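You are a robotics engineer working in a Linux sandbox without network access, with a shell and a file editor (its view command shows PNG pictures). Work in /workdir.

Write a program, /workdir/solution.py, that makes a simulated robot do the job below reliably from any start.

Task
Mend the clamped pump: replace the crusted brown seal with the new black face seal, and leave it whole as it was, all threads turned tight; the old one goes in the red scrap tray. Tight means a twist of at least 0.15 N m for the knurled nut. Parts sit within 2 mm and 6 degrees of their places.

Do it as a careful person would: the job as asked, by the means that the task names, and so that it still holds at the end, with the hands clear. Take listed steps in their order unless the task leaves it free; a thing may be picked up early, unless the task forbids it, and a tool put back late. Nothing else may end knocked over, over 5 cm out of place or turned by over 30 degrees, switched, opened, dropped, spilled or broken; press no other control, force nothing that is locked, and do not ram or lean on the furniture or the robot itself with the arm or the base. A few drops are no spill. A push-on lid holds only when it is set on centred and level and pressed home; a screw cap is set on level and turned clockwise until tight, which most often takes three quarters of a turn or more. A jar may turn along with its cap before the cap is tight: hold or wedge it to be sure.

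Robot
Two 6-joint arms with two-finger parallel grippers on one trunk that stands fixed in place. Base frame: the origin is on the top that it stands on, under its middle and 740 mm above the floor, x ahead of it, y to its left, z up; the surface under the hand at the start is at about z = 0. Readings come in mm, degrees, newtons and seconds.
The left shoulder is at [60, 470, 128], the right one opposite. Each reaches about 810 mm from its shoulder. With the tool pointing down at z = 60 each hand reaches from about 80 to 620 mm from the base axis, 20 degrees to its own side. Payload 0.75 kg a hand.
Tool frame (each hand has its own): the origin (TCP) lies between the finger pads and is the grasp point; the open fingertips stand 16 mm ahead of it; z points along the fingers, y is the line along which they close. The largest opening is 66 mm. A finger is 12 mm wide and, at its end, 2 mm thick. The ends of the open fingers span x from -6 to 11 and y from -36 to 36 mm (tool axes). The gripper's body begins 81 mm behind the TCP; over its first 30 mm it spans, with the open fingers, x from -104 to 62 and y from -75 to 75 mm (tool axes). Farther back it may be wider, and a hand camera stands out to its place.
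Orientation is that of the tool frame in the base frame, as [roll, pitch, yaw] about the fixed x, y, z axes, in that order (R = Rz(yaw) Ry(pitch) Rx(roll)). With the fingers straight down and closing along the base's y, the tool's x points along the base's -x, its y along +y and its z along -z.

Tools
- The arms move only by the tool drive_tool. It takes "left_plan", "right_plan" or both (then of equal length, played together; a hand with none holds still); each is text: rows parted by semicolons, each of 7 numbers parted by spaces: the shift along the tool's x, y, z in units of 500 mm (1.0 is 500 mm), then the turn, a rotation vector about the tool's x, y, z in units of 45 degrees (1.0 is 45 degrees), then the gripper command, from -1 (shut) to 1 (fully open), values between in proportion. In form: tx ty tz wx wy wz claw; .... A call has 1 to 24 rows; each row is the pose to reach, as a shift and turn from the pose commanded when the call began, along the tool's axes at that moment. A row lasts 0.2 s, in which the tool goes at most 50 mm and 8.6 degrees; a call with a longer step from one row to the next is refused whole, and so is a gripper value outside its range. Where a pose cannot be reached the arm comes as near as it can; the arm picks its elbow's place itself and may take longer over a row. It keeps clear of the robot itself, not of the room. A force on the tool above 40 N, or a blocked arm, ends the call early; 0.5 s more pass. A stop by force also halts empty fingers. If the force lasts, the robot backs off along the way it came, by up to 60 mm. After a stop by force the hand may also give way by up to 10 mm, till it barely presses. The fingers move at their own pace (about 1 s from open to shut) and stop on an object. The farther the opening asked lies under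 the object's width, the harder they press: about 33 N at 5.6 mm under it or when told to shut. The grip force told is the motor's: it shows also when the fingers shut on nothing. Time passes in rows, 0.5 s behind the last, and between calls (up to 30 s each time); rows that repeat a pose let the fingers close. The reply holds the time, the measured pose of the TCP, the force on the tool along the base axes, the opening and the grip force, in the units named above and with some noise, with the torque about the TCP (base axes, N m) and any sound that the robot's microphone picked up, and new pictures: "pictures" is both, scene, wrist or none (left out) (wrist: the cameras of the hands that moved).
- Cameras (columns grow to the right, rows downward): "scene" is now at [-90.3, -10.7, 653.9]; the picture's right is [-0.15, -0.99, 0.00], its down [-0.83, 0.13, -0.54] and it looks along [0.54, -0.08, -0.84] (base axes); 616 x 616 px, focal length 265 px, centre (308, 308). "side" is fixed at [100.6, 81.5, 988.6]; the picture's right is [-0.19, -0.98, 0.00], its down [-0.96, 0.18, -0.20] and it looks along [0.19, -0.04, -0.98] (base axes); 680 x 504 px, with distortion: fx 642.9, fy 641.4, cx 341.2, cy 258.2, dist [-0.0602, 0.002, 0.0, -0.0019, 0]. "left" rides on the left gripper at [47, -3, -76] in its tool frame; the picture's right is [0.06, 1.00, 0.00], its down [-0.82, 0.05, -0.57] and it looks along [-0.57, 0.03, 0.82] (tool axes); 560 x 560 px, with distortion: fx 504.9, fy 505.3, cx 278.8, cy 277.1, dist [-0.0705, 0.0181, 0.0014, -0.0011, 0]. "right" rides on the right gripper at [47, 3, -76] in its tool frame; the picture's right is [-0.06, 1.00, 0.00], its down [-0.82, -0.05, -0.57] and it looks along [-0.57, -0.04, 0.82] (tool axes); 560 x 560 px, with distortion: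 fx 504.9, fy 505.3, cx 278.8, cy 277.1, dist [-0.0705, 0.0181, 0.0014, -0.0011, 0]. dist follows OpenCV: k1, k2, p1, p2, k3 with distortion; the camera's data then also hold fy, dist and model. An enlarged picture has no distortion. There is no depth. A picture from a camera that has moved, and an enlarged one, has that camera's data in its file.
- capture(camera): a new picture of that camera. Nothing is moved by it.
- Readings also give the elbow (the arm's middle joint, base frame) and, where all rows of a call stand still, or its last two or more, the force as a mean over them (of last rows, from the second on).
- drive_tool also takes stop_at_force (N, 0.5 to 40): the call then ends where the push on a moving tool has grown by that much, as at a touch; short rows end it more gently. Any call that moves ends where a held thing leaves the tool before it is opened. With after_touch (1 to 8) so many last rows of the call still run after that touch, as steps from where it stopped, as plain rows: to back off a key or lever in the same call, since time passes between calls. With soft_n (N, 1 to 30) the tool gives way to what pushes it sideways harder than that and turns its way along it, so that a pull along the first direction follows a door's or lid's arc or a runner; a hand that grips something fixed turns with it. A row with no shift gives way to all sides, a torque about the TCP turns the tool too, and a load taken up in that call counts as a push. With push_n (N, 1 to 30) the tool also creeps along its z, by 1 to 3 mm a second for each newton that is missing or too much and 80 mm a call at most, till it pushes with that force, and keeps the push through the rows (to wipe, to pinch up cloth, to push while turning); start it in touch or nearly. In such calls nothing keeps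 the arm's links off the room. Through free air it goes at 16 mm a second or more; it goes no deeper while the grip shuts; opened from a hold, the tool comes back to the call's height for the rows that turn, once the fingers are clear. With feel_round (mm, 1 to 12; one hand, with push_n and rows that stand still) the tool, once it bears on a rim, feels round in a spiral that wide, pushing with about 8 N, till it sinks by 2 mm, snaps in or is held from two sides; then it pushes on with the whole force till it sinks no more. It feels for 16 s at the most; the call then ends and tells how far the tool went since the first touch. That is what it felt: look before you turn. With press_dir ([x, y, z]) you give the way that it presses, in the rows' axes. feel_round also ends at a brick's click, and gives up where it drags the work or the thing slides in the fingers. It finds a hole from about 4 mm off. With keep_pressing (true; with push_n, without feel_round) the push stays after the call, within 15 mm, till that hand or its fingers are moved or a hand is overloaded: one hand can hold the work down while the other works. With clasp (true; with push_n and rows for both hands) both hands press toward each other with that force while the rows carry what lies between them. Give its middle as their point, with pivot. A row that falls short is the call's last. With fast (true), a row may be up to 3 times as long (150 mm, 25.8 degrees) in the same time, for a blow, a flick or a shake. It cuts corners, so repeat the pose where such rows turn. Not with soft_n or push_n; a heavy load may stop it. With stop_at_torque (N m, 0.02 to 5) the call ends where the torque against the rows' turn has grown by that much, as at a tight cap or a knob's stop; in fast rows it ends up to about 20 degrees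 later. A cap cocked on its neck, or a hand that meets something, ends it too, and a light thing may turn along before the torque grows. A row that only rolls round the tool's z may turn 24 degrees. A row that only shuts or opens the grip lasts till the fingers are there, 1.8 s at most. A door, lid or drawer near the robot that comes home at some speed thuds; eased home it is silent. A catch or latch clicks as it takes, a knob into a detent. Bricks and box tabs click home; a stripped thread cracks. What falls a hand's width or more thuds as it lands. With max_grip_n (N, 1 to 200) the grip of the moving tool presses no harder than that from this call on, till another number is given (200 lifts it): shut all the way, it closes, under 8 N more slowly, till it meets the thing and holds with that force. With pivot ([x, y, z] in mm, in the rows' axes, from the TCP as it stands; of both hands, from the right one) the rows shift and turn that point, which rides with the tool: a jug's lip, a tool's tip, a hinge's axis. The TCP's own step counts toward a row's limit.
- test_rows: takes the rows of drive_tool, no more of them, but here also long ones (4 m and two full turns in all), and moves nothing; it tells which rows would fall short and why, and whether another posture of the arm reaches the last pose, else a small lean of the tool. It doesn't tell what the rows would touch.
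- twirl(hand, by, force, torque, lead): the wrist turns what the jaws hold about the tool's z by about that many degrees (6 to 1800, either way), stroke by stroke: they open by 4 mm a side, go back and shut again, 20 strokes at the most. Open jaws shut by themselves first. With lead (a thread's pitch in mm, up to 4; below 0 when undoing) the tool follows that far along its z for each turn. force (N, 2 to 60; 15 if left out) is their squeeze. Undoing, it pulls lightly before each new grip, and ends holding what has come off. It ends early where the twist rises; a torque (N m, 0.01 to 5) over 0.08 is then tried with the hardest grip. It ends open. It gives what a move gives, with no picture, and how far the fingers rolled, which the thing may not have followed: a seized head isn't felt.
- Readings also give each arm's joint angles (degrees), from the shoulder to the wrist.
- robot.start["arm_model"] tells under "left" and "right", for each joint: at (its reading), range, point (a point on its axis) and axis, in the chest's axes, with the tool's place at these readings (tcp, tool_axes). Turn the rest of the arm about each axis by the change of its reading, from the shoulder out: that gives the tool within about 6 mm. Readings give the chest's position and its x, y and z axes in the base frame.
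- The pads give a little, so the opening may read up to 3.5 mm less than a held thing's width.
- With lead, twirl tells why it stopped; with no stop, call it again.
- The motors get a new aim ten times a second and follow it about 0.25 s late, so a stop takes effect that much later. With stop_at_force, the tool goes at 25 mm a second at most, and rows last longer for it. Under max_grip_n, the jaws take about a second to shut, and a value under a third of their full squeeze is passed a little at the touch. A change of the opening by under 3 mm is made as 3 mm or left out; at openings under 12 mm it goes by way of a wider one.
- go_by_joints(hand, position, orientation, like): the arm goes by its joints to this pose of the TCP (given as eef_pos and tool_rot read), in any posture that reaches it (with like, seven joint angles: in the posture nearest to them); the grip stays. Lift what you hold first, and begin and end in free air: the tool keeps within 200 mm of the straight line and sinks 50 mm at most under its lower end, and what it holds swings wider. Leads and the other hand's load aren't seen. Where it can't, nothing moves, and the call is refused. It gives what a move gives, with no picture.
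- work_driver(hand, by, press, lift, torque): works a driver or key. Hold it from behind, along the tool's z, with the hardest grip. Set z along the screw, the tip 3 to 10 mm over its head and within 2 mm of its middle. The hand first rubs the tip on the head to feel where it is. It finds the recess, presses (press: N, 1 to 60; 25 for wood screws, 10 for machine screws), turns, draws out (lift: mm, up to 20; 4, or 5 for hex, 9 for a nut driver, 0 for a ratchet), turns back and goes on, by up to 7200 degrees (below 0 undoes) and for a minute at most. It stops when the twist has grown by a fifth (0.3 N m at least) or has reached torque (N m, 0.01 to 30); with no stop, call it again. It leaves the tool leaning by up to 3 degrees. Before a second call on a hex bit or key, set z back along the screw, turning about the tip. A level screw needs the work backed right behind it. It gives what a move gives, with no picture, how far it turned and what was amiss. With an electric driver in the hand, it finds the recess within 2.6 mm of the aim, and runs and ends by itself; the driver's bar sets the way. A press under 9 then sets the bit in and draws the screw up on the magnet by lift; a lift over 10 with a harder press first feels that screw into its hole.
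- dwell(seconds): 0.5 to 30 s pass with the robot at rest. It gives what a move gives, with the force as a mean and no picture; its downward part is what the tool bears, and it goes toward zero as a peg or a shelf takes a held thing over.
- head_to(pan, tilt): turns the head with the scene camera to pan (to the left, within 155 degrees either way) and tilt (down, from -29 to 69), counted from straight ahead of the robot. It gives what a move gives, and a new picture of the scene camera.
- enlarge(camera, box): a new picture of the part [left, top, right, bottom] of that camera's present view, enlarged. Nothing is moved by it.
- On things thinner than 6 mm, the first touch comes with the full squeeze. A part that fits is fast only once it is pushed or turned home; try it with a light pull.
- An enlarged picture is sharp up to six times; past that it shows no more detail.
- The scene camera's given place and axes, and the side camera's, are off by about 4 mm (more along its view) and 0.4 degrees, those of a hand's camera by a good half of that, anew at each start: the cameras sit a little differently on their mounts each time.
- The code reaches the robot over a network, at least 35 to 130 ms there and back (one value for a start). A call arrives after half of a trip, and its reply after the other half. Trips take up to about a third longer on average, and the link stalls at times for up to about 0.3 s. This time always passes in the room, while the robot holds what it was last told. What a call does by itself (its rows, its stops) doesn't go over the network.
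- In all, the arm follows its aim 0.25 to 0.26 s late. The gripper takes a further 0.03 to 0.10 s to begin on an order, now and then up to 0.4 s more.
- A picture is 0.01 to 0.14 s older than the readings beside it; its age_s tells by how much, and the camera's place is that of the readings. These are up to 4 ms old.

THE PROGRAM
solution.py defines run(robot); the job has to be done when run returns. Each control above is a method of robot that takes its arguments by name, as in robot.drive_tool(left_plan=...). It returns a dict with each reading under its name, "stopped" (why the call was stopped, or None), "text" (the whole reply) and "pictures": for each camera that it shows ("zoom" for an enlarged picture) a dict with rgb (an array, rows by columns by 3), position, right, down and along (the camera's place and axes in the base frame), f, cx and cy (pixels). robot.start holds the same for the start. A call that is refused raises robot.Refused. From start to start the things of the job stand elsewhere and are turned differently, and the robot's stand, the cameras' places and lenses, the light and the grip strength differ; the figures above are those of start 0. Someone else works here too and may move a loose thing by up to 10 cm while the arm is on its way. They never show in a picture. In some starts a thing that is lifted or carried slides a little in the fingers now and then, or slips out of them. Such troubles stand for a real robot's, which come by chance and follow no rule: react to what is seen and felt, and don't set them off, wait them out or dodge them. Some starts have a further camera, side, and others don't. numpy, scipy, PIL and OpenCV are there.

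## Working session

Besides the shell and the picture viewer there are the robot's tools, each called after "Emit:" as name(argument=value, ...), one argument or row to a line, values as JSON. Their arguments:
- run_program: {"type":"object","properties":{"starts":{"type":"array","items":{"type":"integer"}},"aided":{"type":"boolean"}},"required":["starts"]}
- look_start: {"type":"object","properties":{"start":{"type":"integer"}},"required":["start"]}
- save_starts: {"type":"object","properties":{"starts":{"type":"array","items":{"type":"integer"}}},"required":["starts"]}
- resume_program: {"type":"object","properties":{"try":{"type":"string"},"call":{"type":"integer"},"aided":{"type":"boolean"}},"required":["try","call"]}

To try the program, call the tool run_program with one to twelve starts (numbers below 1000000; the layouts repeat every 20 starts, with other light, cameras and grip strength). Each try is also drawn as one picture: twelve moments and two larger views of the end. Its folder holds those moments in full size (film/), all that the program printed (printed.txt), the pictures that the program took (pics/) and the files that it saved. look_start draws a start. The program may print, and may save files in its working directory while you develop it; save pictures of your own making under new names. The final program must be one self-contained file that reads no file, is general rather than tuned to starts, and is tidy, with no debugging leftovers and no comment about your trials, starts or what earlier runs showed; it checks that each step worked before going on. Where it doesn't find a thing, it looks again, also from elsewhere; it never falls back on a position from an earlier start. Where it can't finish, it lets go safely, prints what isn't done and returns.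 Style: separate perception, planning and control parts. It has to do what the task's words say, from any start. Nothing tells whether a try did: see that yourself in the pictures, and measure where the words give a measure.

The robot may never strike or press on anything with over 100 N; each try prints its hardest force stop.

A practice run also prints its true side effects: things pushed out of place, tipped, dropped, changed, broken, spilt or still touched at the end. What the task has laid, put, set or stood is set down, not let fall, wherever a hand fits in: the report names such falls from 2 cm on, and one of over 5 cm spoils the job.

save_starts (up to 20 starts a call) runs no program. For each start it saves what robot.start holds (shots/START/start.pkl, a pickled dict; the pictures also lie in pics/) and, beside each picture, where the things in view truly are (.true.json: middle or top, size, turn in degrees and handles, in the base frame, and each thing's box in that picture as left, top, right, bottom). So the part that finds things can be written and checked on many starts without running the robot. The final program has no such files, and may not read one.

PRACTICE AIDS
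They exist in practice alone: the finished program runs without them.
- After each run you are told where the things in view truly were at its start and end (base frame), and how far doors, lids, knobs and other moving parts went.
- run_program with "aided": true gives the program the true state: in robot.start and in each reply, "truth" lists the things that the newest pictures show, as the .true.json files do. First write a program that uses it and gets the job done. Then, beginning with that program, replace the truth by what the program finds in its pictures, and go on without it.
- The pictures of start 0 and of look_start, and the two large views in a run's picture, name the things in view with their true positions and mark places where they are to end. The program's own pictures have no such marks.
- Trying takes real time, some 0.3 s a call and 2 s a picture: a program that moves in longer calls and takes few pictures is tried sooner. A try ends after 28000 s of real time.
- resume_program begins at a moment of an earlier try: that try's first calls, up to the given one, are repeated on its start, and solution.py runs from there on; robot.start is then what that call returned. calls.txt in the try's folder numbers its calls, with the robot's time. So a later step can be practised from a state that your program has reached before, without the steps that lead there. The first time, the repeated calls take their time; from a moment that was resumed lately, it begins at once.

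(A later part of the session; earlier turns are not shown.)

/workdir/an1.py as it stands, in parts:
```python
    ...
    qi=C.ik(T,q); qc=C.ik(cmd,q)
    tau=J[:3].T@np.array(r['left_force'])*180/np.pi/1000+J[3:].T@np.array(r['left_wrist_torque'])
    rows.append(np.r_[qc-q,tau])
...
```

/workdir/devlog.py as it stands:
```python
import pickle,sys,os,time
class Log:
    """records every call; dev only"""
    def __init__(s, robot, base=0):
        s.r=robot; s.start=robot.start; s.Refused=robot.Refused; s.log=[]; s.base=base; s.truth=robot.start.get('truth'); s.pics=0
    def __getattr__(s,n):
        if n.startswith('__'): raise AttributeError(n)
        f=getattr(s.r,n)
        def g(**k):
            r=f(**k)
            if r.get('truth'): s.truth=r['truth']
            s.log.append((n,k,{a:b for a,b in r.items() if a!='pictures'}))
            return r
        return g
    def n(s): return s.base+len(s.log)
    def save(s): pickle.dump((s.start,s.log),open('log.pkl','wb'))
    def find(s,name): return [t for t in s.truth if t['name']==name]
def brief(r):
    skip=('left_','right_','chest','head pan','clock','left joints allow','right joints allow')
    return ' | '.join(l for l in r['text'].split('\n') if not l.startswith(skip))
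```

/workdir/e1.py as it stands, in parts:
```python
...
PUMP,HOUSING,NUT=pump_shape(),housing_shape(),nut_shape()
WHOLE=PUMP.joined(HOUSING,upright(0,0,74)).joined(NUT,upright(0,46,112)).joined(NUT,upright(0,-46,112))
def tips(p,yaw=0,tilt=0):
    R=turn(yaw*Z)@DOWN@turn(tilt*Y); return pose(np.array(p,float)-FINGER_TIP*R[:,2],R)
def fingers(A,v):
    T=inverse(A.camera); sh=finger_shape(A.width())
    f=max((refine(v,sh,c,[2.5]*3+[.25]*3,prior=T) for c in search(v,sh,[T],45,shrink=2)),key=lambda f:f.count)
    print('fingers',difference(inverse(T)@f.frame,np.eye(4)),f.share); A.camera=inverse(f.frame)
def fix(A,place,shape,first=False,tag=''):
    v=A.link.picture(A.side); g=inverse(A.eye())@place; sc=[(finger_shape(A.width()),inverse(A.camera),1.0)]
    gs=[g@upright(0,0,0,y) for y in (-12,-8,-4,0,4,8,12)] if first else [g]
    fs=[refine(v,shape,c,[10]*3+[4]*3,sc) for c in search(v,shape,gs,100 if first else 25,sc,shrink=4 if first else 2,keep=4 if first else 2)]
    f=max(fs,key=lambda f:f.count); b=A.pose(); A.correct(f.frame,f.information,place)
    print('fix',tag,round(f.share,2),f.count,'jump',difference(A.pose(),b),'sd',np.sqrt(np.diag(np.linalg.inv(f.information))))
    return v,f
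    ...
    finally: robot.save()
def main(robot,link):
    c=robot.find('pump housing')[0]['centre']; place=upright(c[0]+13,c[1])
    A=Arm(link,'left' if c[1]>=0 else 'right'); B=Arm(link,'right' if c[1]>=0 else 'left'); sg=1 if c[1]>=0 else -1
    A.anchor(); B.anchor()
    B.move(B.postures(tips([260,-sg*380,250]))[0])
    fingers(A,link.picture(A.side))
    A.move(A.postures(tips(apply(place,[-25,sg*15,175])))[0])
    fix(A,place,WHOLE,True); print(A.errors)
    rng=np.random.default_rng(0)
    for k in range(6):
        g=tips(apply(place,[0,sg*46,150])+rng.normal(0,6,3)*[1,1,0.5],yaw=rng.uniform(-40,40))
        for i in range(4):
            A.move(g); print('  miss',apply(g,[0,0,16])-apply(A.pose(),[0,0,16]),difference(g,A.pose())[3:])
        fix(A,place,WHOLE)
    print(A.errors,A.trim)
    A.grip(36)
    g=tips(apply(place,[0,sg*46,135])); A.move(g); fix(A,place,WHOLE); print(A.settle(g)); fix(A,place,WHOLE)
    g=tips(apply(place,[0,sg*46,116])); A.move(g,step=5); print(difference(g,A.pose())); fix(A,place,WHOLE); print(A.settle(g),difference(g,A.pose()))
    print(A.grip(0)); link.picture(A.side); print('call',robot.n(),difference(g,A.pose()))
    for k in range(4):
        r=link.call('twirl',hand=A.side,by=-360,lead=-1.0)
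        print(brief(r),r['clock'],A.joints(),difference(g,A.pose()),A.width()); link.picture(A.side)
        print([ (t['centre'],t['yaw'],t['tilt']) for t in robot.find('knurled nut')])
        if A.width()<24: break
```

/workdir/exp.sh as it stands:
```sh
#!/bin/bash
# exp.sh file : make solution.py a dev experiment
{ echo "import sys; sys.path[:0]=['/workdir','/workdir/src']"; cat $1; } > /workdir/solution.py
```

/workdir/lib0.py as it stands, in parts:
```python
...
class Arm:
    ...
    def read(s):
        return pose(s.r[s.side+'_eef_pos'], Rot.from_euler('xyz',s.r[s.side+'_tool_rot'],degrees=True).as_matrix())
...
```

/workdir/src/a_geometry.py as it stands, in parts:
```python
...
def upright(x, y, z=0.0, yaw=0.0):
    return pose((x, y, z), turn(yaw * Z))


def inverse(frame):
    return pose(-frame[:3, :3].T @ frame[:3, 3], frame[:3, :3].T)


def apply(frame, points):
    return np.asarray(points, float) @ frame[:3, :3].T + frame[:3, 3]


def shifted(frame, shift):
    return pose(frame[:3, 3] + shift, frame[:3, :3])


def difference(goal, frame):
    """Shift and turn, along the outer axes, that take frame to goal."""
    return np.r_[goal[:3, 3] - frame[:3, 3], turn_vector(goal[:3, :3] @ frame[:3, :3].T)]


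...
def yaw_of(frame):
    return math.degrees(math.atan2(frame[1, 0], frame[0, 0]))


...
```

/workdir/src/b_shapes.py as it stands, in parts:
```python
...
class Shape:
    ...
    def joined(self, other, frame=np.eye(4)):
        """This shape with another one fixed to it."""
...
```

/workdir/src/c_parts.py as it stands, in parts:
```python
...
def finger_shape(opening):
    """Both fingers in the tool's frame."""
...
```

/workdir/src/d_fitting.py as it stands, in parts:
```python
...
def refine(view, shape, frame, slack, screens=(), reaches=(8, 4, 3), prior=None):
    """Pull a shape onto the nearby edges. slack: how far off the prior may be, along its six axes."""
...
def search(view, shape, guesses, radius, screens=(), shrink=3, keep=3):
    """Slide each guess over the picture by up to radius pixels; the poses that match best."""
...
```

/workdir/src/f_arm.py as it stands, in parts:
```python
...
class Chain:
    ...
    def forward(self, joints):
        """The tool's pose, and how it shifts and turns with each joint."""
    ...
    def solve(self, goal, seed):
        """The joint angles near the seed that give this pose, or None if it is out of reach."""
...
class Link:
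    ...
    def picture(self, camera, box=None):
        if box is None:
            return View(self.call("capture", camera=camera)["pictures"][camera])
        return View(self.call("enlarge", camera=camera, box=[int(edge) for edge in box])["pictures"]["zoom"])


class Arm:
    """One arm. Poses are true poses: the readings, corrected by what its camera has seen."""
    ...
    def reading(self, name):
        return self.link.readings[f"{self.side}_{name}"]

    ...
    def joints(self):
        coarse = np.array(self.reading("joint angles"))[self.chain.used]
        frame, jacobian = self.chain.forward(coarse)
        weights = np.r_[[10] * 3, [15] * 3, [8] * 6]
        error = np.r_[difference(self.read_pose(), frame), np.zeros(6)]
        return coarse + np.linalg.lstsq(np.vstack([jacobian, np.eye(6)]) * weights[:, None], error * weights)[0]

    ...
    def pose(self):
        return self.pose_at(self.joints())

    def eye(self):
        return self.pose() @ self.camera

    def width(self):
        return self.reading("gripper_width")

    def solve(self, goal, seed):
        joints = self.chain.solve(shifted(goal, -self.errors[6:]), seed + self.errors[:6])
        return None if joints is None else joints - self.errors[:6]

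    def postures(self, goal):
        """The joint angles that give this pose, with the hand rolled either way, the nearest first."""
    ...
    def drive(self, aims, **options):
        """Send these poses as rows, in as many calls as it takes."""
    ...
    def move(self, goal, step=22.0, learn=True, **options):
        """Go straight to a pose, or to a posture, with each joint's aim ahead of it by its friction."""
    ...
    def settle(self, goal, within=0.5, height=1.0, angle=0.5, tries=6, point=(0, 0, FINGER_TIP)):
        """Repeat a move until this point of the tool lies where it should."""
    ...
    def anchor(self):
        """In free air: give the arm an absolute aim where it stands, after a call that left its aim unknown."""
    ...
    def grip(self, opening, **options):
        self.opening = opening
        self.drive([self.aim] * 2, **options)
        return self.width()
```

View /workdir/v/m.jpg

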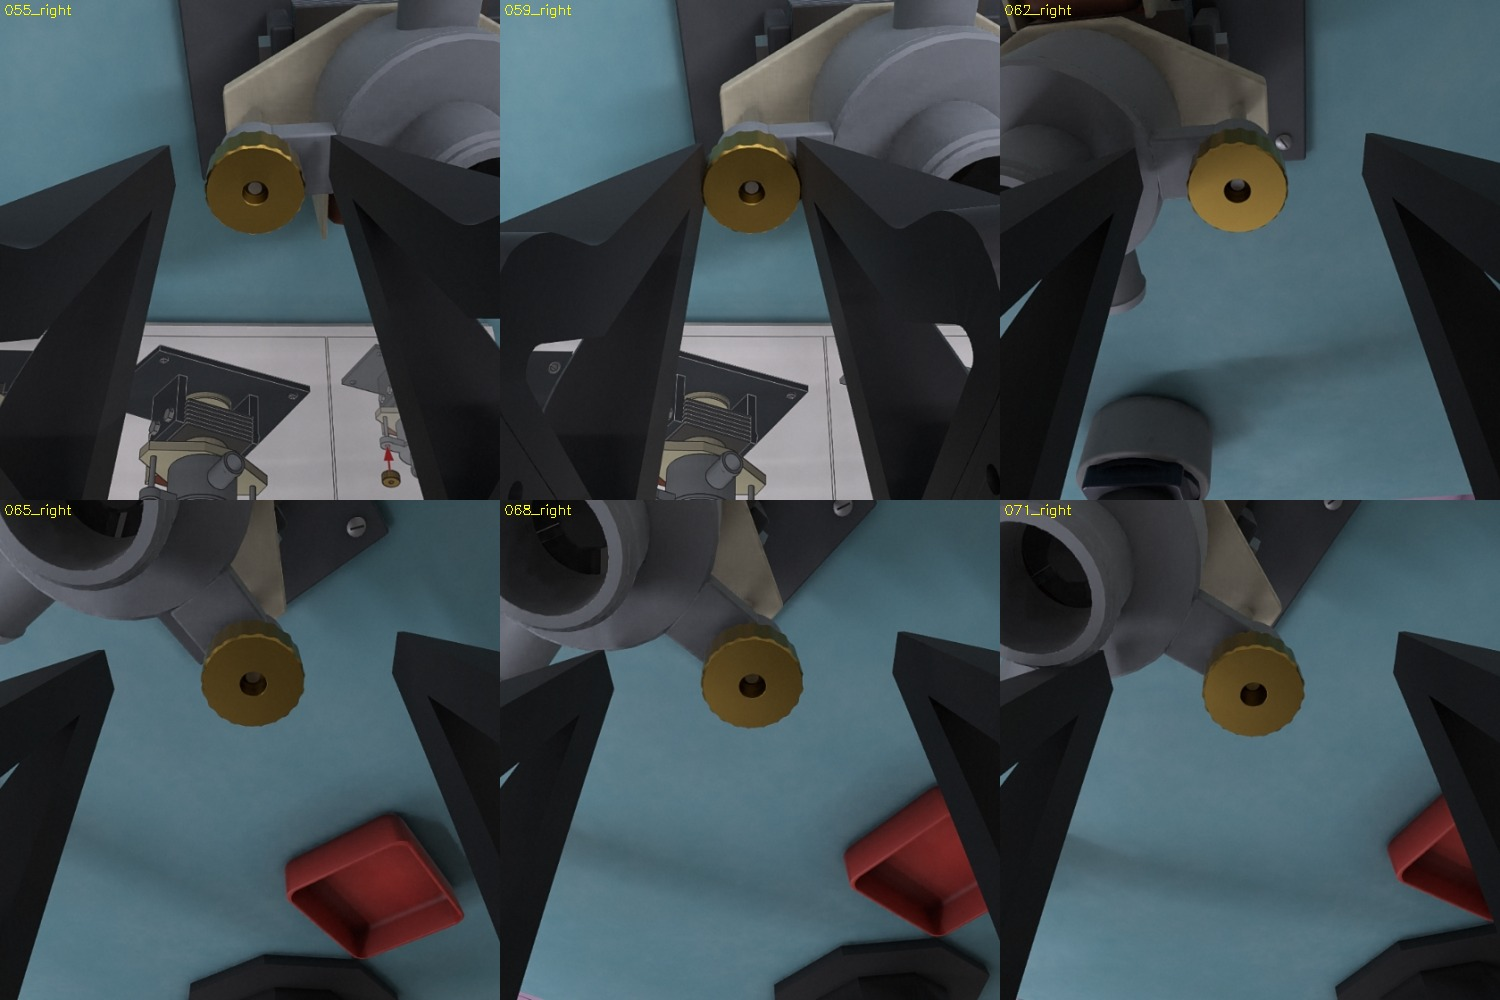

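```bash
cd /workdir; python3 - <<'EOF'
s=open('e1.py').read()
head=s[:s.index('def main(robot,link):')]
open('e0.py','w').write(head+'''
def roll(A,deg,**o):
    n=math.ceil(abs(deg)/22)
    return A.drive([A.aim@upright(0,0,0,deg*(i+1)/n) for i in range(n)],**o)
def seepart(A,shape,guess,slack=[3]*3+[2,2,.1],v=None,extra=(),rad=20):
    v=v or A.link.picture(A.side); g=inverse(A.eye())@guess; sc=[(finger_shape(A.width()),inverse(A.camera),0.5),*extra]
    f=max((refine(v,shape,c,slack,sc,prior=g) for c in search(v,shape,[g],rad,sc,shrink=2,keep=2)),key=lambda f:f.count)
    return A.eye()@f.frame,f
''')
EOF
cat e0.py > e2.py; cat >> e2.py <<'EOF'
def main(robot,link):
    c=robot.find('pump housing')[0]['centre']; place=upright(c[0]+13,c[1])
    A=Arm(link,'left' if c[1]>=0 else 'right'); B=Arm(link,'right' if c[1]>=0 else 'left'); sg=1 if c[1]>=0 else -1
    A.anchor(); B.anchor()
    B.move(B.postures(tips([260,-sg*380,250]))[0])
    fingers(A,link.picture(A.side))
    A.move(A.postures(tips(apply(place,[-25,sg*15,175])))[0])
    fix(A,place,WHOLE,True)
    BODY=PUMP.joined(HOUSING,upright(0,0,74))
    A.grip(30)
    for y in (sg*46,-sg*46):
        g=tips(apply(place,[0,y,145])); A.move(g); fix(A,place,BODY); z=112
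        g=tips(apply(place,[0,y,140])); A.settle(g)
        roll(A,150-A.joints()[5]); yaw=yaw_of(A.pose())-180
        for k in range(14):
            g=tips(apply(place,[0,y,z+4]),yaw); A.move(g,step=8); ok=A.settle(g); d0=difference(A.pose(),g)
            A.grip(0,max_grip_n=20)
            r=roll(A,-300); d1=difference(A.pose(),g)
            before=A.pose(); A.move(shifted(before,6*Z),learn=False); rise=A.pose()[2,3]-before[2,3]
            v,f=fix(A,place,BODY); n,f=seepart(A,NUT,place@upright(0,y,z+1),v=v); n=inverse(place)@n
            print(k,ok,d0[:3],d1[:3],'tq',r[A.side+'_wrist_torque'],'w',A.width(),'rise',round(rise,1),'nut',n[:3,3],round(f.share,2),[(t['centre'],t['yaw'],t['tilt']) for t in robot.find('knurled nut') if abs(t['centre'][1]-c[1]-y)<9],brief(r),r['clock'])
            z=n[2,3]
            if rise>3.5: break
            A.move(before,learn=False); A.grip(30); roll(A,300)
        A.move(shifted(A.pose(),30*Z),step=8)
        g=tips(apply(place,[0,y,160])); A.move(A.postures(g)[0]); link.picture(A.side)
        spot=apply(place,[-20 if y*sg>0 else 30,sg*140,0])
        A.move(tips(spot+160*Z)); A.move(tips(spot+20*Z)); A.settle(tips(spot+10*Z)); link.picture(A.side)
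        A.move(tips(spot+2*Z),step=3); print(A.pose()[:3,3],A.reading('force')); A.grip(36); A.move(tips(spot+30*Z),step=8); link.picture(A.side)
        print(seepart(A,NUT,upright(*spot))[0][:3,3],[(t['centre'],t['yaw'],t['tilt']) for t in robot.find('knurled nut')])
        A.move(tips(spot+160*Z)); A.grip(30)
    pickle.dump((A.aim,A.errors,A.doubt,A.camera,A.trim,A.opening,robot.n()),open('state.pkl','wb')); print('calls',robot.n())
    A.grip(0,max_grip_n=200); spot=apply(place,[-110,sg*30,0]); A.move(tips(spot+160*Z)); A.move(tips(spot+5*Z))
    for k in list(range(12)):
        A.drive([shifted(A.aim,-4*Z)]+[shifted(A.aim,-4*Z)]*2); q=A.joints(); T,J=A.chain.forward(q)
        print(A.chain.solve(A.aim,q)-q, A.pose()[:3,3]-spot,A.reading('mean force'),A.reading('wrist_torque'),J[2]*57.3/1000)
    link.picture(A.side)
    A.drive([shifted(A.aim,k*Z) for k in (20,40,60,80)])
EOF
./exp.sh e2.py
```

```text
(no output)
```

Emit:
run_program(
  starts=[4],
  aided=true,
)

```text
start 4: the program crashed; ended at 104 s after 65 calls; force stops 0; side effects: none; picture: runs/008_start4/film.png
truly, at the start (base frame, mm): black face seal middle [323.0, 94.0, 6.0], turned -141.0 degrees; pump housing middle [272.0, -50.0, 105.0], turned -90.0 degrees; pump impeller middle [285.0, -50.0, 96.0], turned -90.0 degrees; knurled nut middle [285.0, -4.0, 118.0], turned -90.0 degrees; knurled nut middle [285.0, -96.0, 118.0], turned -90.0 degrees; scrap top [225.0, -330.0, 4.0], turned -90.0 degrees; leaflet middle [536.0, -167.0, 133.0], turned -94.0 degrees; red scrap tray middle [225.0, -330.0, 14.0], turned -90.0 degrees; hose clip middle [575.0, 510.0, 6.0], turned -20.0 degrees; pipe elbow middle [615.0, 370.0, 24.0], turned -60.0 degrees
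truly, at the end (base frame, mm): black face seal middle [323.0, 94.0, 6.0], turned -141.0 degrees; pump housing middle [272.0, -50.0, 105.0], turned -90.0 degrees; pump impeller middle [285.0, -50.0, 96.0], turned -90.0 degrees; knurled nut middle [285.0, -4.0, 119.0], turned -160.0 degrees; knurled nut middle [285.0, -96.0, 119.0], turned -165.0 degrees; scrap top [225.0, -330.0, 4.0], turned -90.0 degrees; leaflet middle [536.0, -167.0, 133.0], turned -94.0 degrees; red scrap tray middle [225.0, -330.0, 14.0], turned -90.0 degrees; hose clip middle [575.0, 510.0, 6.0], turned -20.0 degrees; pipe elbow middle [615.0, 370.0, 24.0], turned -60.0 degrees
fingers [ 1.64  1.05  3.15 -0.01  0.07 -0.23] 1.0
fix  0.87 702 jump [-3.94  8.4   0.26  1.96 -2.16  8.3 ] sd [0.15 0.08 0.15 0.05 0.08 0.06]
fix  0.75 269 jump [-0.21 -0.3  -0.06 -0.02 -0.03  0.01] sd [0.17 0.11 0.26 0.08 0.09 0.13]
fix  0.84 212 jump [ 0.14 -0.03 -0.39 -0.26  0.16 -0.11] sd [0.22 0.12 0.21 0.06 0.1  0.12]
0 True [ 0.07 -0.1  -0.02] [-0.55 -0.12  0.77] tq [0.18, -0.06, -0.07] w 19.4 rise 4.6 nut [ -0.13 -46.07 112.26] 0.91 [([285.0, -96.0, 119.0], -166.0, 0)]  27.4
[ 264.88 -190.29   15.63] [4.0, 3.0, -0.5]
[ 265.11 -190.38    0.08] [([285.0, -4.0, 118.0], -90.0, 0), ([285.0, -96.0, 119.0], -165.0, 0)]
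fix  0.73 312 jump [ 0.51 -0.59 -0.37  0.27 -0.16  0.13] sd [0.16 0.1  0.21 0.06 0.09 0.1 ]
fix  0.85 342 jump [ 0.31  0.04  0.06 -0.46  0.21 -0.02] sd [0.14 0.08 0.14 0.06 0.1  0.08]
0 True [-0.31  0.22 -0.82] [ 0.39  0.3  -0.28] tq [-0.18, 0.04, -0.01] w 19.7 rise 0.1 nut [  0.24  45.81 112.56] 0.86 [([285.0, -4.0, 119.0], -160.0, 0)]  91.7
Traceback (most recent call last):
  File "solution.py", line 22, in run
    try: main(robot,link)
         ~~~~^^^^^^^^^^^^
  File "solution.py", line 47, in main
    g=tips(apply(place,[0,y,z+4]),yaw); A.move(g,step=8); ok=A.settle(g); d0=difference(A.pose(),g)
                                                             ~~~~~~~~^^^
  File "/workdir/src/f_arm.py", line 212, in settle
    self.move(goal)
    ~~~~~~~~~^^^^^^
  File "/workdir/src/f_arm.py", line 198, in move
    reply = self.drive(aims + [aims[-1]] * 2 + [rest], **options)
  File "/workdir/src/f_arm.py", line 163, in drive
    rows = [[*(step[:3, 3] / 500), *(turn_vector(step) / 45), claw] for step in steps]
                                     ~~~~~~~~~~~^^^^^^
  File "/workdir/src/a_geometry.py", line 28, in turn_vector
    return np.degrees(Rotation.from_matrix(matrix[:3, :3]).as_rotvec())
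                      ~~~~~~~~~~~~~~~~~~~~^^^^^^^^^^^^^^^^
  File "scipy/spatial/transform/_rotation.pyx", line 1143, in scipy.spatial.transform._rotation.Rotation.from_matrix
ValueError: Non-positive determinant (left-handed or null coordinate frame) in rotation matrix 0: [[0. 0. 0.]
 [0. 0. 0.]
 [0. 0. 0.]].
```

```bash
cd /workdir; grep -v '^fix' $(ls -d runs/* | tail -1)/printed.txt | head -40
```

```text
fingers [ 1.64  1.05  3.15 -0.01  0.07 -0.23] 1.0
0 True [ 0.07 -0.1  -0.02] [-0.55 -0.12  0.77] tq [0.18, -0.06, -0.07] w 19.4 rise 4.6 nut [ -0.13 -46.07 112.26] 0.91 [([285.0, -96.0, 119.0], -166.0, 0)]  27.4
[ 264.88 -190.29   15.63] [4.0, 3.0, -0.5]
[ 265.11 -190.38    0.08] [([285.0, -4.0, 118.0], -90.0, 0), ([285.0, -96.0, 119.0], -165.0, 0)]
0 True [-0.31  0.22 -0.82] [ 0.39  0.3  -0.28] tq [-0.18, 0.04, -0.01] w 19.7 rise 0.1 nut [  0.24  45.81 112.56] 0.86 [([285.0, -4.0, 119.0], -160.0, 0)]  91.7
Traceback (most recent call last):
  File "solution.py", line 22, in run
    try: main(robot,link)
         ~~~~^^^^^^^^^^^^
  File "solution.py", line 47, in main
    g=tips(apply(place,[0,y,z+4]),yaw); A.move(g,step=8); ok=A.settle(g); d0=difference(A.pose(),g)
                                                             ~~~~~~~~^^^
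  File "/workdir/src/f_arm.py", line 212, in settle
    self.move(goal)
    ~~~~~~~~~^^^^^^
  File "/workdir/src/f_arm.py", line 198, in move
    reply = self.drive(aims + [aims[-1]] * 2 + [rest], **options)
  File "/workdir/src/f_arm.py", line 163, in drive
    rows = [[*(step[:3, 3] / 500), *(turn_vector(step) / 45), claw] for step in steps]
                                     ~~~~~~~~~~~^^^^^^
  File "/workdir/src/a_geometry.py", line 28, in turn_vector
    return np.degrees(Rotation.from_matrix(matrix[:3, :3]).as_rotvec())
                      ~~~~~~~~~~~~~~~~~~~~^^^^^^^^^^^^^^^^
  File "scipy/spatial/transform/_rotation.pyx", line 1143, in scipy.spatial.transform._rotation.Rotation.from_matrix
ValueError: Non-positive determinant (left-handed or null coordinate frame) in rotation matrix 0: [[0. 0. 0.]
 [0. 0. 0.]
 [0. 0. 0.]].
```

```bash
cd /workdir && ls && wc -l src/* && cat src/a_geometry.py src/b_shapes.py src/c_parts.py
```

```text
__pycache__
an1.py
an2.py
an3.py
ba0.py
ba1.pkl
ba1.py
ba2.pkl
ba2.py
ba3.pkl
ba3.py
dev.py
devlog.py
e0.py
e1.py
e2.py
exp.sh
kin0.py
lib0.py
mont.py
pics
poses0.pkl
runs
shots
solution.py
src
start0
v
      0 src/__pycache__
     80 src/a_geometry.py
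    104 src/b_shapes.py
     67 src/c_parts.py
    154 src/d_fitting.py
    229 src/f_arm.py
    634 totalwc: src/__pycache__: Is a directory
```

```bash
cd /workdir && cat src/d_fitting.py src/f_arm.py
```

```text
from b_shapes import *
# ======================================================================
# Perception: pictures, and fitting shapes to their edges
# ======================================================================

class View:
    """A picture with its lens, and the pose that is reported for its camera."""

    def __init__(self, picture):
        self.rgb = np.asarray(picture["rgb"])
        axes = np.column_stack([picture["right"], picture["down"], picture["along"]])
        self.reported = pose(picture["position"], Rotation.from_matrix(axes).as_matrix())
        self.focal = np.array([picture["f"], picture.get("fy", picture["f"])], float)
        self.centre = np.array([picture["cx"], picture["cy"]], float) - 0.5
        self.distortion = np.array(picture.get("dist", np.zeros(5)), float)
        self.size = np.array(self.rgb.shape[1::-1])
        self.tone = cv2.GaussianBlur(np.sqrt(self.rgb.astype(np.float32) * 255), (0, 0), 0.8)
        self._ridges = {}

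    def project(self, points):
        """Pixels of points given in the camera's frame."""
        x, y = np.clip(points[..., :2] / np.maximum(points[..., 2:], 1e-3), -2, 2).T
        k1, k2, p1, p2, k3 = self.distortion
        r2 = x * x + y * y
        radial = 1 + r2 * (k1 + r2 * (k2 + r2 * k3))
        bent = [x * radial + 2 * p1 * x * y + p2 * (r2 + 2 * x * x),
                y * radial + p1 * (r2 + 2 * y * y) + 2 * p2 * x * y]
        return np.array(bent).T * self.focal + self.centre

    def rays(self, pixels):
        """Directions, in the camera's frame, in which pixels look."""
        lens = np.array([[self.focal[0], 0, self.centre[0]], [0, self.focal[1], self.centre[1]], [0, 0, 1]])
        flat = cv2.undistortPoints(np.asarray(pixels, float).reshape(-1, 1, 2), lens, self.distortion)[:, 0]
        return unit(np.c_[flat, np.ones(len(flat))])

    def shows(self, pixels, border=3):
        return ((pixels > border) & (pixels < self.size - 1 - border)).all(-1)

    def sample(self, image, pixels):
        pixels = pixels.astype(np.float32)
        return cv2.remap(image, pixels[..., 0], pixels[..., 1], cv2.INTER_LINEAR, borderMode=cv2.BORDER_REPLICATE)

    def crossings(self, pixels, normals, reach):
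        """Colour edges on short lines across the expected ones: their offsets and strengths (0 to 1)."""
        steps = np.arange(-reach - 2, reach + 3.0)
        lines = pixels[:, None] + steps[:, None] * normals[:, None]
        along = normals[:, None, ::-1] * (1, -1)
        profile = sum(self.sample(self.tone, lines + k * along) for k in (-2, -1, 0, 1, 2)) / 5
        slope = np.linalg.norm(profile[:, 2:] - profile[:, :-2], axis=2) / 2
        before, here, after = slope[:, :-2], slope[:, 1:-1], slope[:, 2:]
        floor = 1.0 + np.percentile(slope, 30)
        strength = np.where((here > before) & (here >= after), np.clip(here / floor - 1, 0, None), 0)
        offset = steps[2:-2] + np.clip(0.5 * (before - after) / np.minimum(before - 2 * here + after, -1e-6), -0.5, 0.5)
        best = np.argsort(-strength, axis=1)[:, :5]
        strength = np.take_along_axis(strength, best, 1)
        return np.take_along_axis(offset, best, 1), strength / (strength + 1.5)

    def ridges(self, shrink):
        """Edge strength in eight directions, on a shrunk picture."""
        if shrink not in self._ridges:
            small = cv2.resize(self.tone, None, fx=1 / shrink, fy=1 / shrink, interpolation=cv2.INTER_AREA)
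            gx, gy = (cv2.Sobel(small, cv2.CV_32F, dx, 1 - dx) / 8 for dx in (1, 0))
            whole = np.sqrt((gx ** 2 + gy ** 2).sum(2)) + 1e-6
            maps = []
            for angle in np.arange(8) * np.pi / 8:
                part = np.linalg.norm(gx * math.cos(angle) + gy * math.sin(angle), axis=2)
                ridge = cv2.GaussianBlur((part / whole) ** 6 * whole ** 2 / (whole ** 2 + 25), (0, 0), 0.8)
                maps.append(ridge - 0.7 * cv2.GaussianBlur(ridge, (0, 0), 5))
            self._ridges[shrink] = np.array(maps)
        return self._ridges[shrink]


@dataclass
class Fit:
    frame: np.ndarray      # the shape's pose in the camera's frame
    share: float = 0.0     # the share of its visible edge points that lie on an edge of the picture
    count: int = 0         # how many do
    information: np.ndarray = field(default_factory=lambda: np.zeros((6, 6)))  # along the shape's axes


def visible_edges(view, shape, frame, screens):
    """The shape's edge points in view: in its own frame, as pixels, and their normals in the picture."""
    eye = inverse(frame)[:3, 3]
    points, tangents = shape.edges(eye)
    seen = apply(frame, points)
    pixels = view.project(seen)
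    run = view.project(seen + 0.1 * tangents @ frame[:3, :3].T) - pixels
    keep = view.shows(pixels) & (seen[:, 2] > 10)
    keep &= np.linalg.norm(run, axis=1) > 0.025 * view.focal[0] / np.maximum(seen[:, 2], 10)
    keep[keep] = ~shape.hides(eye, points[keep])
    for screen, place, margin in screens:
        back = inverse(place)
        keep[keep] = ~screen.hides(back[:3, 3], apply(back, seen[keep]), margin)
    return points[keep], pixels[keep], unit(run[keep])[:, ::-1] * (1, -1)


def edge_jacobian(view, frame, points, normals):
    """How each edge point moves across its edge with a shift and turn along the shape's own axes."""
    seen = apply(frame, points)
    gain = normals * view.focal / seen[:, 2:]
    pull = np.c_[gain, -(gain * seen[:, :2]).sum(1) / seen[:, 2]] @ frame[:3, :3]
    return np.c_[pull, np.radians(np.cross(points, pull))]


def refine(view, shape, frame, slack, screens=(), reaches=(8, 4, 3), prior=None):
    """Pull a shape onto the nearby edges. slack: how far off the prior may be, along its six axes."""
    prior = frame if prior is None else prior
    stiffness = np.diag(1 / np.asarray(slack, float) ** 2)
    fit = Fit(frame)
    for reach in reaches:
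        points, pixels, normals = visible_edges(view, shape, frame, screens)
        if len(points) < 8:
            return Fit(frame)
        offsets, strengths = view.crossings(pixels, normals, reach)
        for width in np.geomspace(reach * 0.6, max(reach * 0.25, 0.7), 5):
            moved = ((view.project(apply(frame, points)) - pixels) * normals).sum(1)
            gaps = offsets - moved[:, None]
            votes = strengths * np.exp(-0.5 * (gaps / width) ** 2)
            votes /= votes.sum(1, keepdims=True) + 0.25
            weight = 0.25 / width ** 2
            jacobian = edge_jacobian(view, frame, points, normals)
            information = weight * jacobian.T @ (votes.sum(1)[:, None] * jacobian) + stiffness
            drift = difference(inverse(frame) @ prior, np.eye(4))
            step = np.linalg.solve(information, weight * jacobian.T @ (votes * gaps).sum(1) + stiffness @ drift)
            frame = frame @ nudged(np.eye(4), step)
        hits = ((abs(gaps) < 1.3) & (strengths > 0.2)).any(1)
        fit = Fit(frame, hits.mean(), int(hits.sum()), information - stiffness)
    return fit


def search(view, shape, guesses, radius, screens=(), shrink=3, keep=3):
    """Slide each guess over the picture by up to radius pixels; the poses that match best."""
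    span = math.ceil(radius / shrink)
    maps = np.pad(view.ridges(shrink), ((0, 0), (span, span + 1), (span, span + 1)))
    found = []
    for guess in guesses:
        points, pixels, normals = visible_edges(view, shape, guess, screens)
        if len(points) < 8:
            continue
        pick = slice(None, None, math.ceil(len(points) / 400))
        cells = np.rint((pixels[pick] + 0.5) / shrink - 0.5).astype(int)
        ways = np.rint(np.arctan2(normals[pick, 1], normals[pick, 0]) / (np.pi / 8)).astype(int) % 8
        score = sum(maps[w, v:v + 2 * span + 1, u:u + 2 * span + 1] for w, (u, v) in zip(ways, cells)) / len(cells)
        middle = pixels.mean(0)
        for _ in range(2):
            row, column = np.unravel_index(score.argmax(), score.shape)
            old, new = view.rays([middle, middle + shrink * (np.array([column, row]) - span)])
            swing = pose(axes=turn(np.degrees(np.cross(old, new))))
            found.append((score[row, column], guess, swing @ guess, apply(guess, points).mean(0), swing))
            score[max(row - 2, 0):row + 3, max(column - 2, 0):column + 3] = -1
    found.sort(key=lambda entry: -entry[0])
    return [shifted(guess, apply(swing, centre) - centre) for _, guess, _, centre, swing in found[:keep]]


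from d_fitting import *
from c_parts import *
# ======================================================================
# Control: the arms
# ======================================================================

class Trouble(Exception):
    """A step did not work."""


class Chain:
    """An arm's kinematics, from the model that the robot gives."""

    def __init__(self, start, side):
        model, chest = start["arm_model"][side], np.array(start["chest position"])
        self.used = [i for i, (low, high) in enumerate(model["range"]) if high > low]
        self.rest = np.array(model["at"])[self.used]
        self.limits = np.array(model["range"])[self.used]
        self.points = np.array(model["point"])[self.used] + chest
        self.axes = unit(np.array(model["axis"])[self.used])
        self.tool = pose(model["tcp"] + chest, Rotation.from_matrix(np.array(model["tool_axes"]).T).as_matrix())

    def forward(self, joints):
        """The tool's pose, and how it shifts and turns with each joint."""
        frame, points, axes = np.eye(4), [], []
        for point, axis, swing in zip(self.points, self.axes, turn(self.axes * (joints - self.rest)[:, None])):
            points.append(apply(frame, point))
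            axes.append(frame[:3, :3] @ axis)
            frame = frame @ pose(point - swing @ point, swing)
        frame = frame @ self.tool
        return frame, np.vstack([np.radians(np.cross(axes, frame[:3, 3] - points)).T, np.transpose(axes)])

    def solve(self, goal, seed):
        """The joint angles near the seed that give this pose, or None if it is out of reach."""
        joints = np.array(seed, float)
        for _ in range(30):
            frame, jacobian = self.forward(joints)
            error = difference(goal, frame)
            if abs(error).max() < 0.005:
                return joints
            step = np.linalg.solve(jacobian.T @ jacobian + 1e-3 * np.eye(6), jacobian.T @ error)
            joints += step * min(1, 20 / abs(step).max())
            joints[2] = max(joints[2], STRAIGHT_ELBOW + 3)
        return None


STRAIGHT_ELBOW = 11.2
FULL_OPENING = 66.0


class Link:
    """The robot's controls, with its latest readings."""

    def __init__(self, robot):
        self.robot, self.readings = robot, robot.start

    def call(self, control, **arguments):
        try:
            reply = getattr(self.robot, control)(**arguments)
        except self.robot.Refused as refusal:
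            raise Trouble(f"{control} was refused: {refusal}") from refusal
        if "left_eef_pos" in reply:
            self.readings = reply
        return reply

    def picture(self, camera, box=None):
        if box is None:
            return View(self.call("capture", camera=camera)["pictures"][camera])
        return View(self.call("enlarge", camera=camera, box=[int(edge) for edge in box])["pictures"]["zoom"])


class Arm:
    """One arm. Poses are true poses: the readings, corrected by what its camera has seen."""

    def __init__(self, link, side):
        self.link, self.side = link, side
        self.chain = Chain(link.robot.start, side)
        self.aim = self.read_pose()
        self.opening = FULL_OPENING
        self.camera = inverse(self.aim) @ View(link.robot.start["pictures"][side]).reported
        self.errors = np.zeros(9)  # of the six joints' readings, and of the shoulder's place
        self.doubt = np.diag(np.array([1.0, 1.0, 1.5, 2.0, 3.0, 5.0, 3.0, 3.0, 2.0]) ** 2)
        self.joints_at_fix = self.joints()
        self.trim = np.zeros((2, 6))

    # ---- where it is

    def reading(self, name):
        return self.link.readings[f"{self.side}_{name}"]

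    def read_pose(self):
        return pose(self.reading("eef_pos"), Rotation.from_euler("xyz", self.reading("tool_rot"), True).as_matrix())

    def joints(self):
        coarse = np.array(self.reading("joint angles"))[self.chain.used]
        frame, jacobian = self.chain.forward(coarse)
        weights = np.r_[[10] * 3, [15] * 3, [8] * 6]
        error = np.r_[difference(self.read_pose(), frame), np.zeros(6)]
        return coarse + np.linalg.lstsq(np.vstack([jacobian, np.eye(6)]) * weights[:, None], error * weights)[0]

    def pose_at(self, joints):
        return shifted(self.chain.forward(joints + self.errors[:6])[0], self.errors[6:])

    def pose(self):
        return self.pose_at(self.joints())

    def eye(self):
        return self.pose() @ self.camera

    def width(self):
        return self.reading("gripper_width")

    def solve(self, goal, seed):
        joints = self.chain.solve(shifted(goal, -self.errors[6:]), seed + self.errors[:6])
        return None if joints is None else joints - self.errors[:6]

    def postures(self, goal):
        """The joint angles that give this pose, with the hand rolled either way, the nearest first."""
        now, base = self.joints(), self.chain.points[0]
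        towards = math.degrees(math.atan2(goal[1, 3] - base[1], goal[0, 3] - base[0]))
        seed = np.array([towards * self.chain.axes[0, 2], 15, 75, 0, 90, 0.0])
        spin = turn_vector(self.chain.forward(seed)[0][:3, :3].T @ goal[:3, :3])[2]
        seed[5] = spin * np.sign(self.chain.axes[5] @ self.chain.tool[:3, 2])
        joints = self.solve(goal, seed)
        if joints is None:
            return []
        options = [joints + 360 * laps * np.eye(6)[5] for laps in (-1, 0, 1)]
        low, high = (self.chain.limits + (4, -4)).T
        return sorted((q for q in options if (q > low).all() and (q < high).all()), key=lambda q: abs(q[5] - now[5]))

    def correct(self, seen, information, place):
        """Learn from a fixed thing at this place that the camera saw at that pose."""
        joints = self.joints()
        travel = min(abs(joints - self.joints_at_fix).max(), 60)
        self.doubt += np.diag(np.r_[[0.01] * 3, [0.03] * 3, [0.15] * 3] ** 2 * (1 + travel / 2))
        self.joints_at_fix = joints
        noise = np.linalg.inv(information + 1e-4 * np.eye(6)) + np.diag([0.05] * 3 + [0.03] * 3) ** 2
        before = self.errors.copy()
        for _ in range(3):
            def miss(errors):
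                eye = shifted(self.chain.forward(joints + errors[:6])[0], errors[6:]) @ self.camera
                return difference(inverse(place) @ eye @ seen, np.eye(4))
            now = miss(self.errors)
            slope = np.column_stack([(miss(self.errors + 0.01 * way) - now) / 0.01 for way in np.eye(9)])
            gain = self.doubt @ slope.T @ np.linalg.inv(slope @ self.doubt @ slope.T + noise)
            self.errors = before - gain @ (now + slope @ (before - self.errors))
        self.doubt = (np.eye(9) - gain @ slope) @ self.doubt

    # ---- moving it

    def leads(self, joints):
        """How far each joint's aim has to lie ahead of it, against friction and sag: going down, going up."""
        reach = np.linalg.norm((self.chain.forward(joints)[0][:3, 3] - self.chain.points[0])[:2])
        return self.trim + [[-0.12, -0.0055 * reach, -0.76, -0.16, -0.3, -0.15],
                            [0.12, 0.55 - 0.0017 * reach, 0.12, 0.16, 0.22, 0.15]]

    def drive(self, aims, **options):
        """Send these poses as rows, in as many calls as it takes."""
        claw = float(np.clip(2 * self.opening / FULL_OPENING - 1, -1, 1))
        reply = None
        for first in range(0, len(aims), 24):
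            steps = [inverse(self.aim) @ aim for aim in aims[first:first + 24]]
            rows = [[*(step[:3, 3] / 500), *(turn_vector(step) / 45), claw] for step in steps]
            plan = "; ".join(" ".join(f"{value:.6f}" for value in row) for row in rows)
            reply = self.link.call("drive_tool", **{f"{self.side}_plan": plan}, **options)
            self.aim = self.aim @ steps[-1]
            if reply["stopped"]:
                break
        return reply

    def line(self, start, end, step):
        """Joint angles along the straight line between two postures."""
        first, last = self.pose_at(start)[:3, 3], self.pose_at(end)[:3, 3]
        swing = abs(end - start)
        count = max(1, math.ceil(max(np.linalg.norm(last - first) / step, (swing[:5].max() + swing[5]) / 6)))
        path = []
        for share in np.arange(1, count + 1) / count:
            seed = start + share * (end - start)
            joints = self.solve(pose(first + share * (last - first), self.pose_at(seed)[:3, :3]), seed)
            if joints is None:
                raise Trouble(f"the {self.side} arm can't reach along its way")
            path.append(joints)
        return path

    def move(self, goal, step=22.0, learn=True, **options):
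        """Go straight to a pose, or to a posture, with each joint's aim ahead of it by its friction."""
        start = self.joints()
        end = goal if goal.ndim == 1 else self.solve(goal, start)
        if end is None:
            raise Trouble(f"the {self.side} arm can't reach {goal[:3, 3].round()}")
        path = self.line(start, end, step)
        ways, aims = np.zeros(6), []
        for before, joints in zip([start] + path, path):
            ways = np.where(abs(joints - before) > 0.03 / len(path), np.sign(joints - before), ways)
            low, high = self.leads(joints)
            aims.append(self.chain.forward(joints + (low + high) / 2 + ways * (high - low) / 2)[0])
        rest = self.chain.forward(end + (low + high) / 2)[0]
        reply = self.drive(aims + [aims[-1]] * 2 + [rest], **options)
        if learn and not reply["stopped"]:
            miss = np.clip(end - self.joints(), -0.6, 0.6)
            self.trim += miss * (0.15 * abs(ways) + 0.3 * np.array([ways < 0, ways > 0]))
        return reply

    def settle(self, goal, within=0.5, height=1.0, angle=0.5, tries=6, point=(0, 0, FINGER_TIP)):
        """Repeat a move until this point of the tool lies where it should."""
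        for _ in range(tries):
            now = self.pose()
            miss = apply(goal, point) - apply(now, point)
            if np.linalg.norm(miss[:2]) < within and abs(miss[2]) < height and \
                    np.linalg.norm(difference(goal, now)[3:]) < angle:
                return True
            self.move(goal)
        return False

    def anchor(self):
        """In free air: give the arm an absolute aim where it stands, after a call that left its aim unknown."""
        joints = self.joints()
        self.trim[:] = 0
        self.aim = self.chain.forward(joints + self.leads(joints).mean(0))[0]
        self.link.call("go_by_joints", hand=self.side, position=self.aim[:3, 3].tolist(),
                       orientation=Rotation.from_matrix(self.aim[:3, :3]).as_euler("xyz", True).tolist(),
                       like=self.reading("joint angles"))

    def grip(self, opening, **options):
        self.opening = opening
        self.drive([self.aim] * 2, **options)
        return self.width()
```

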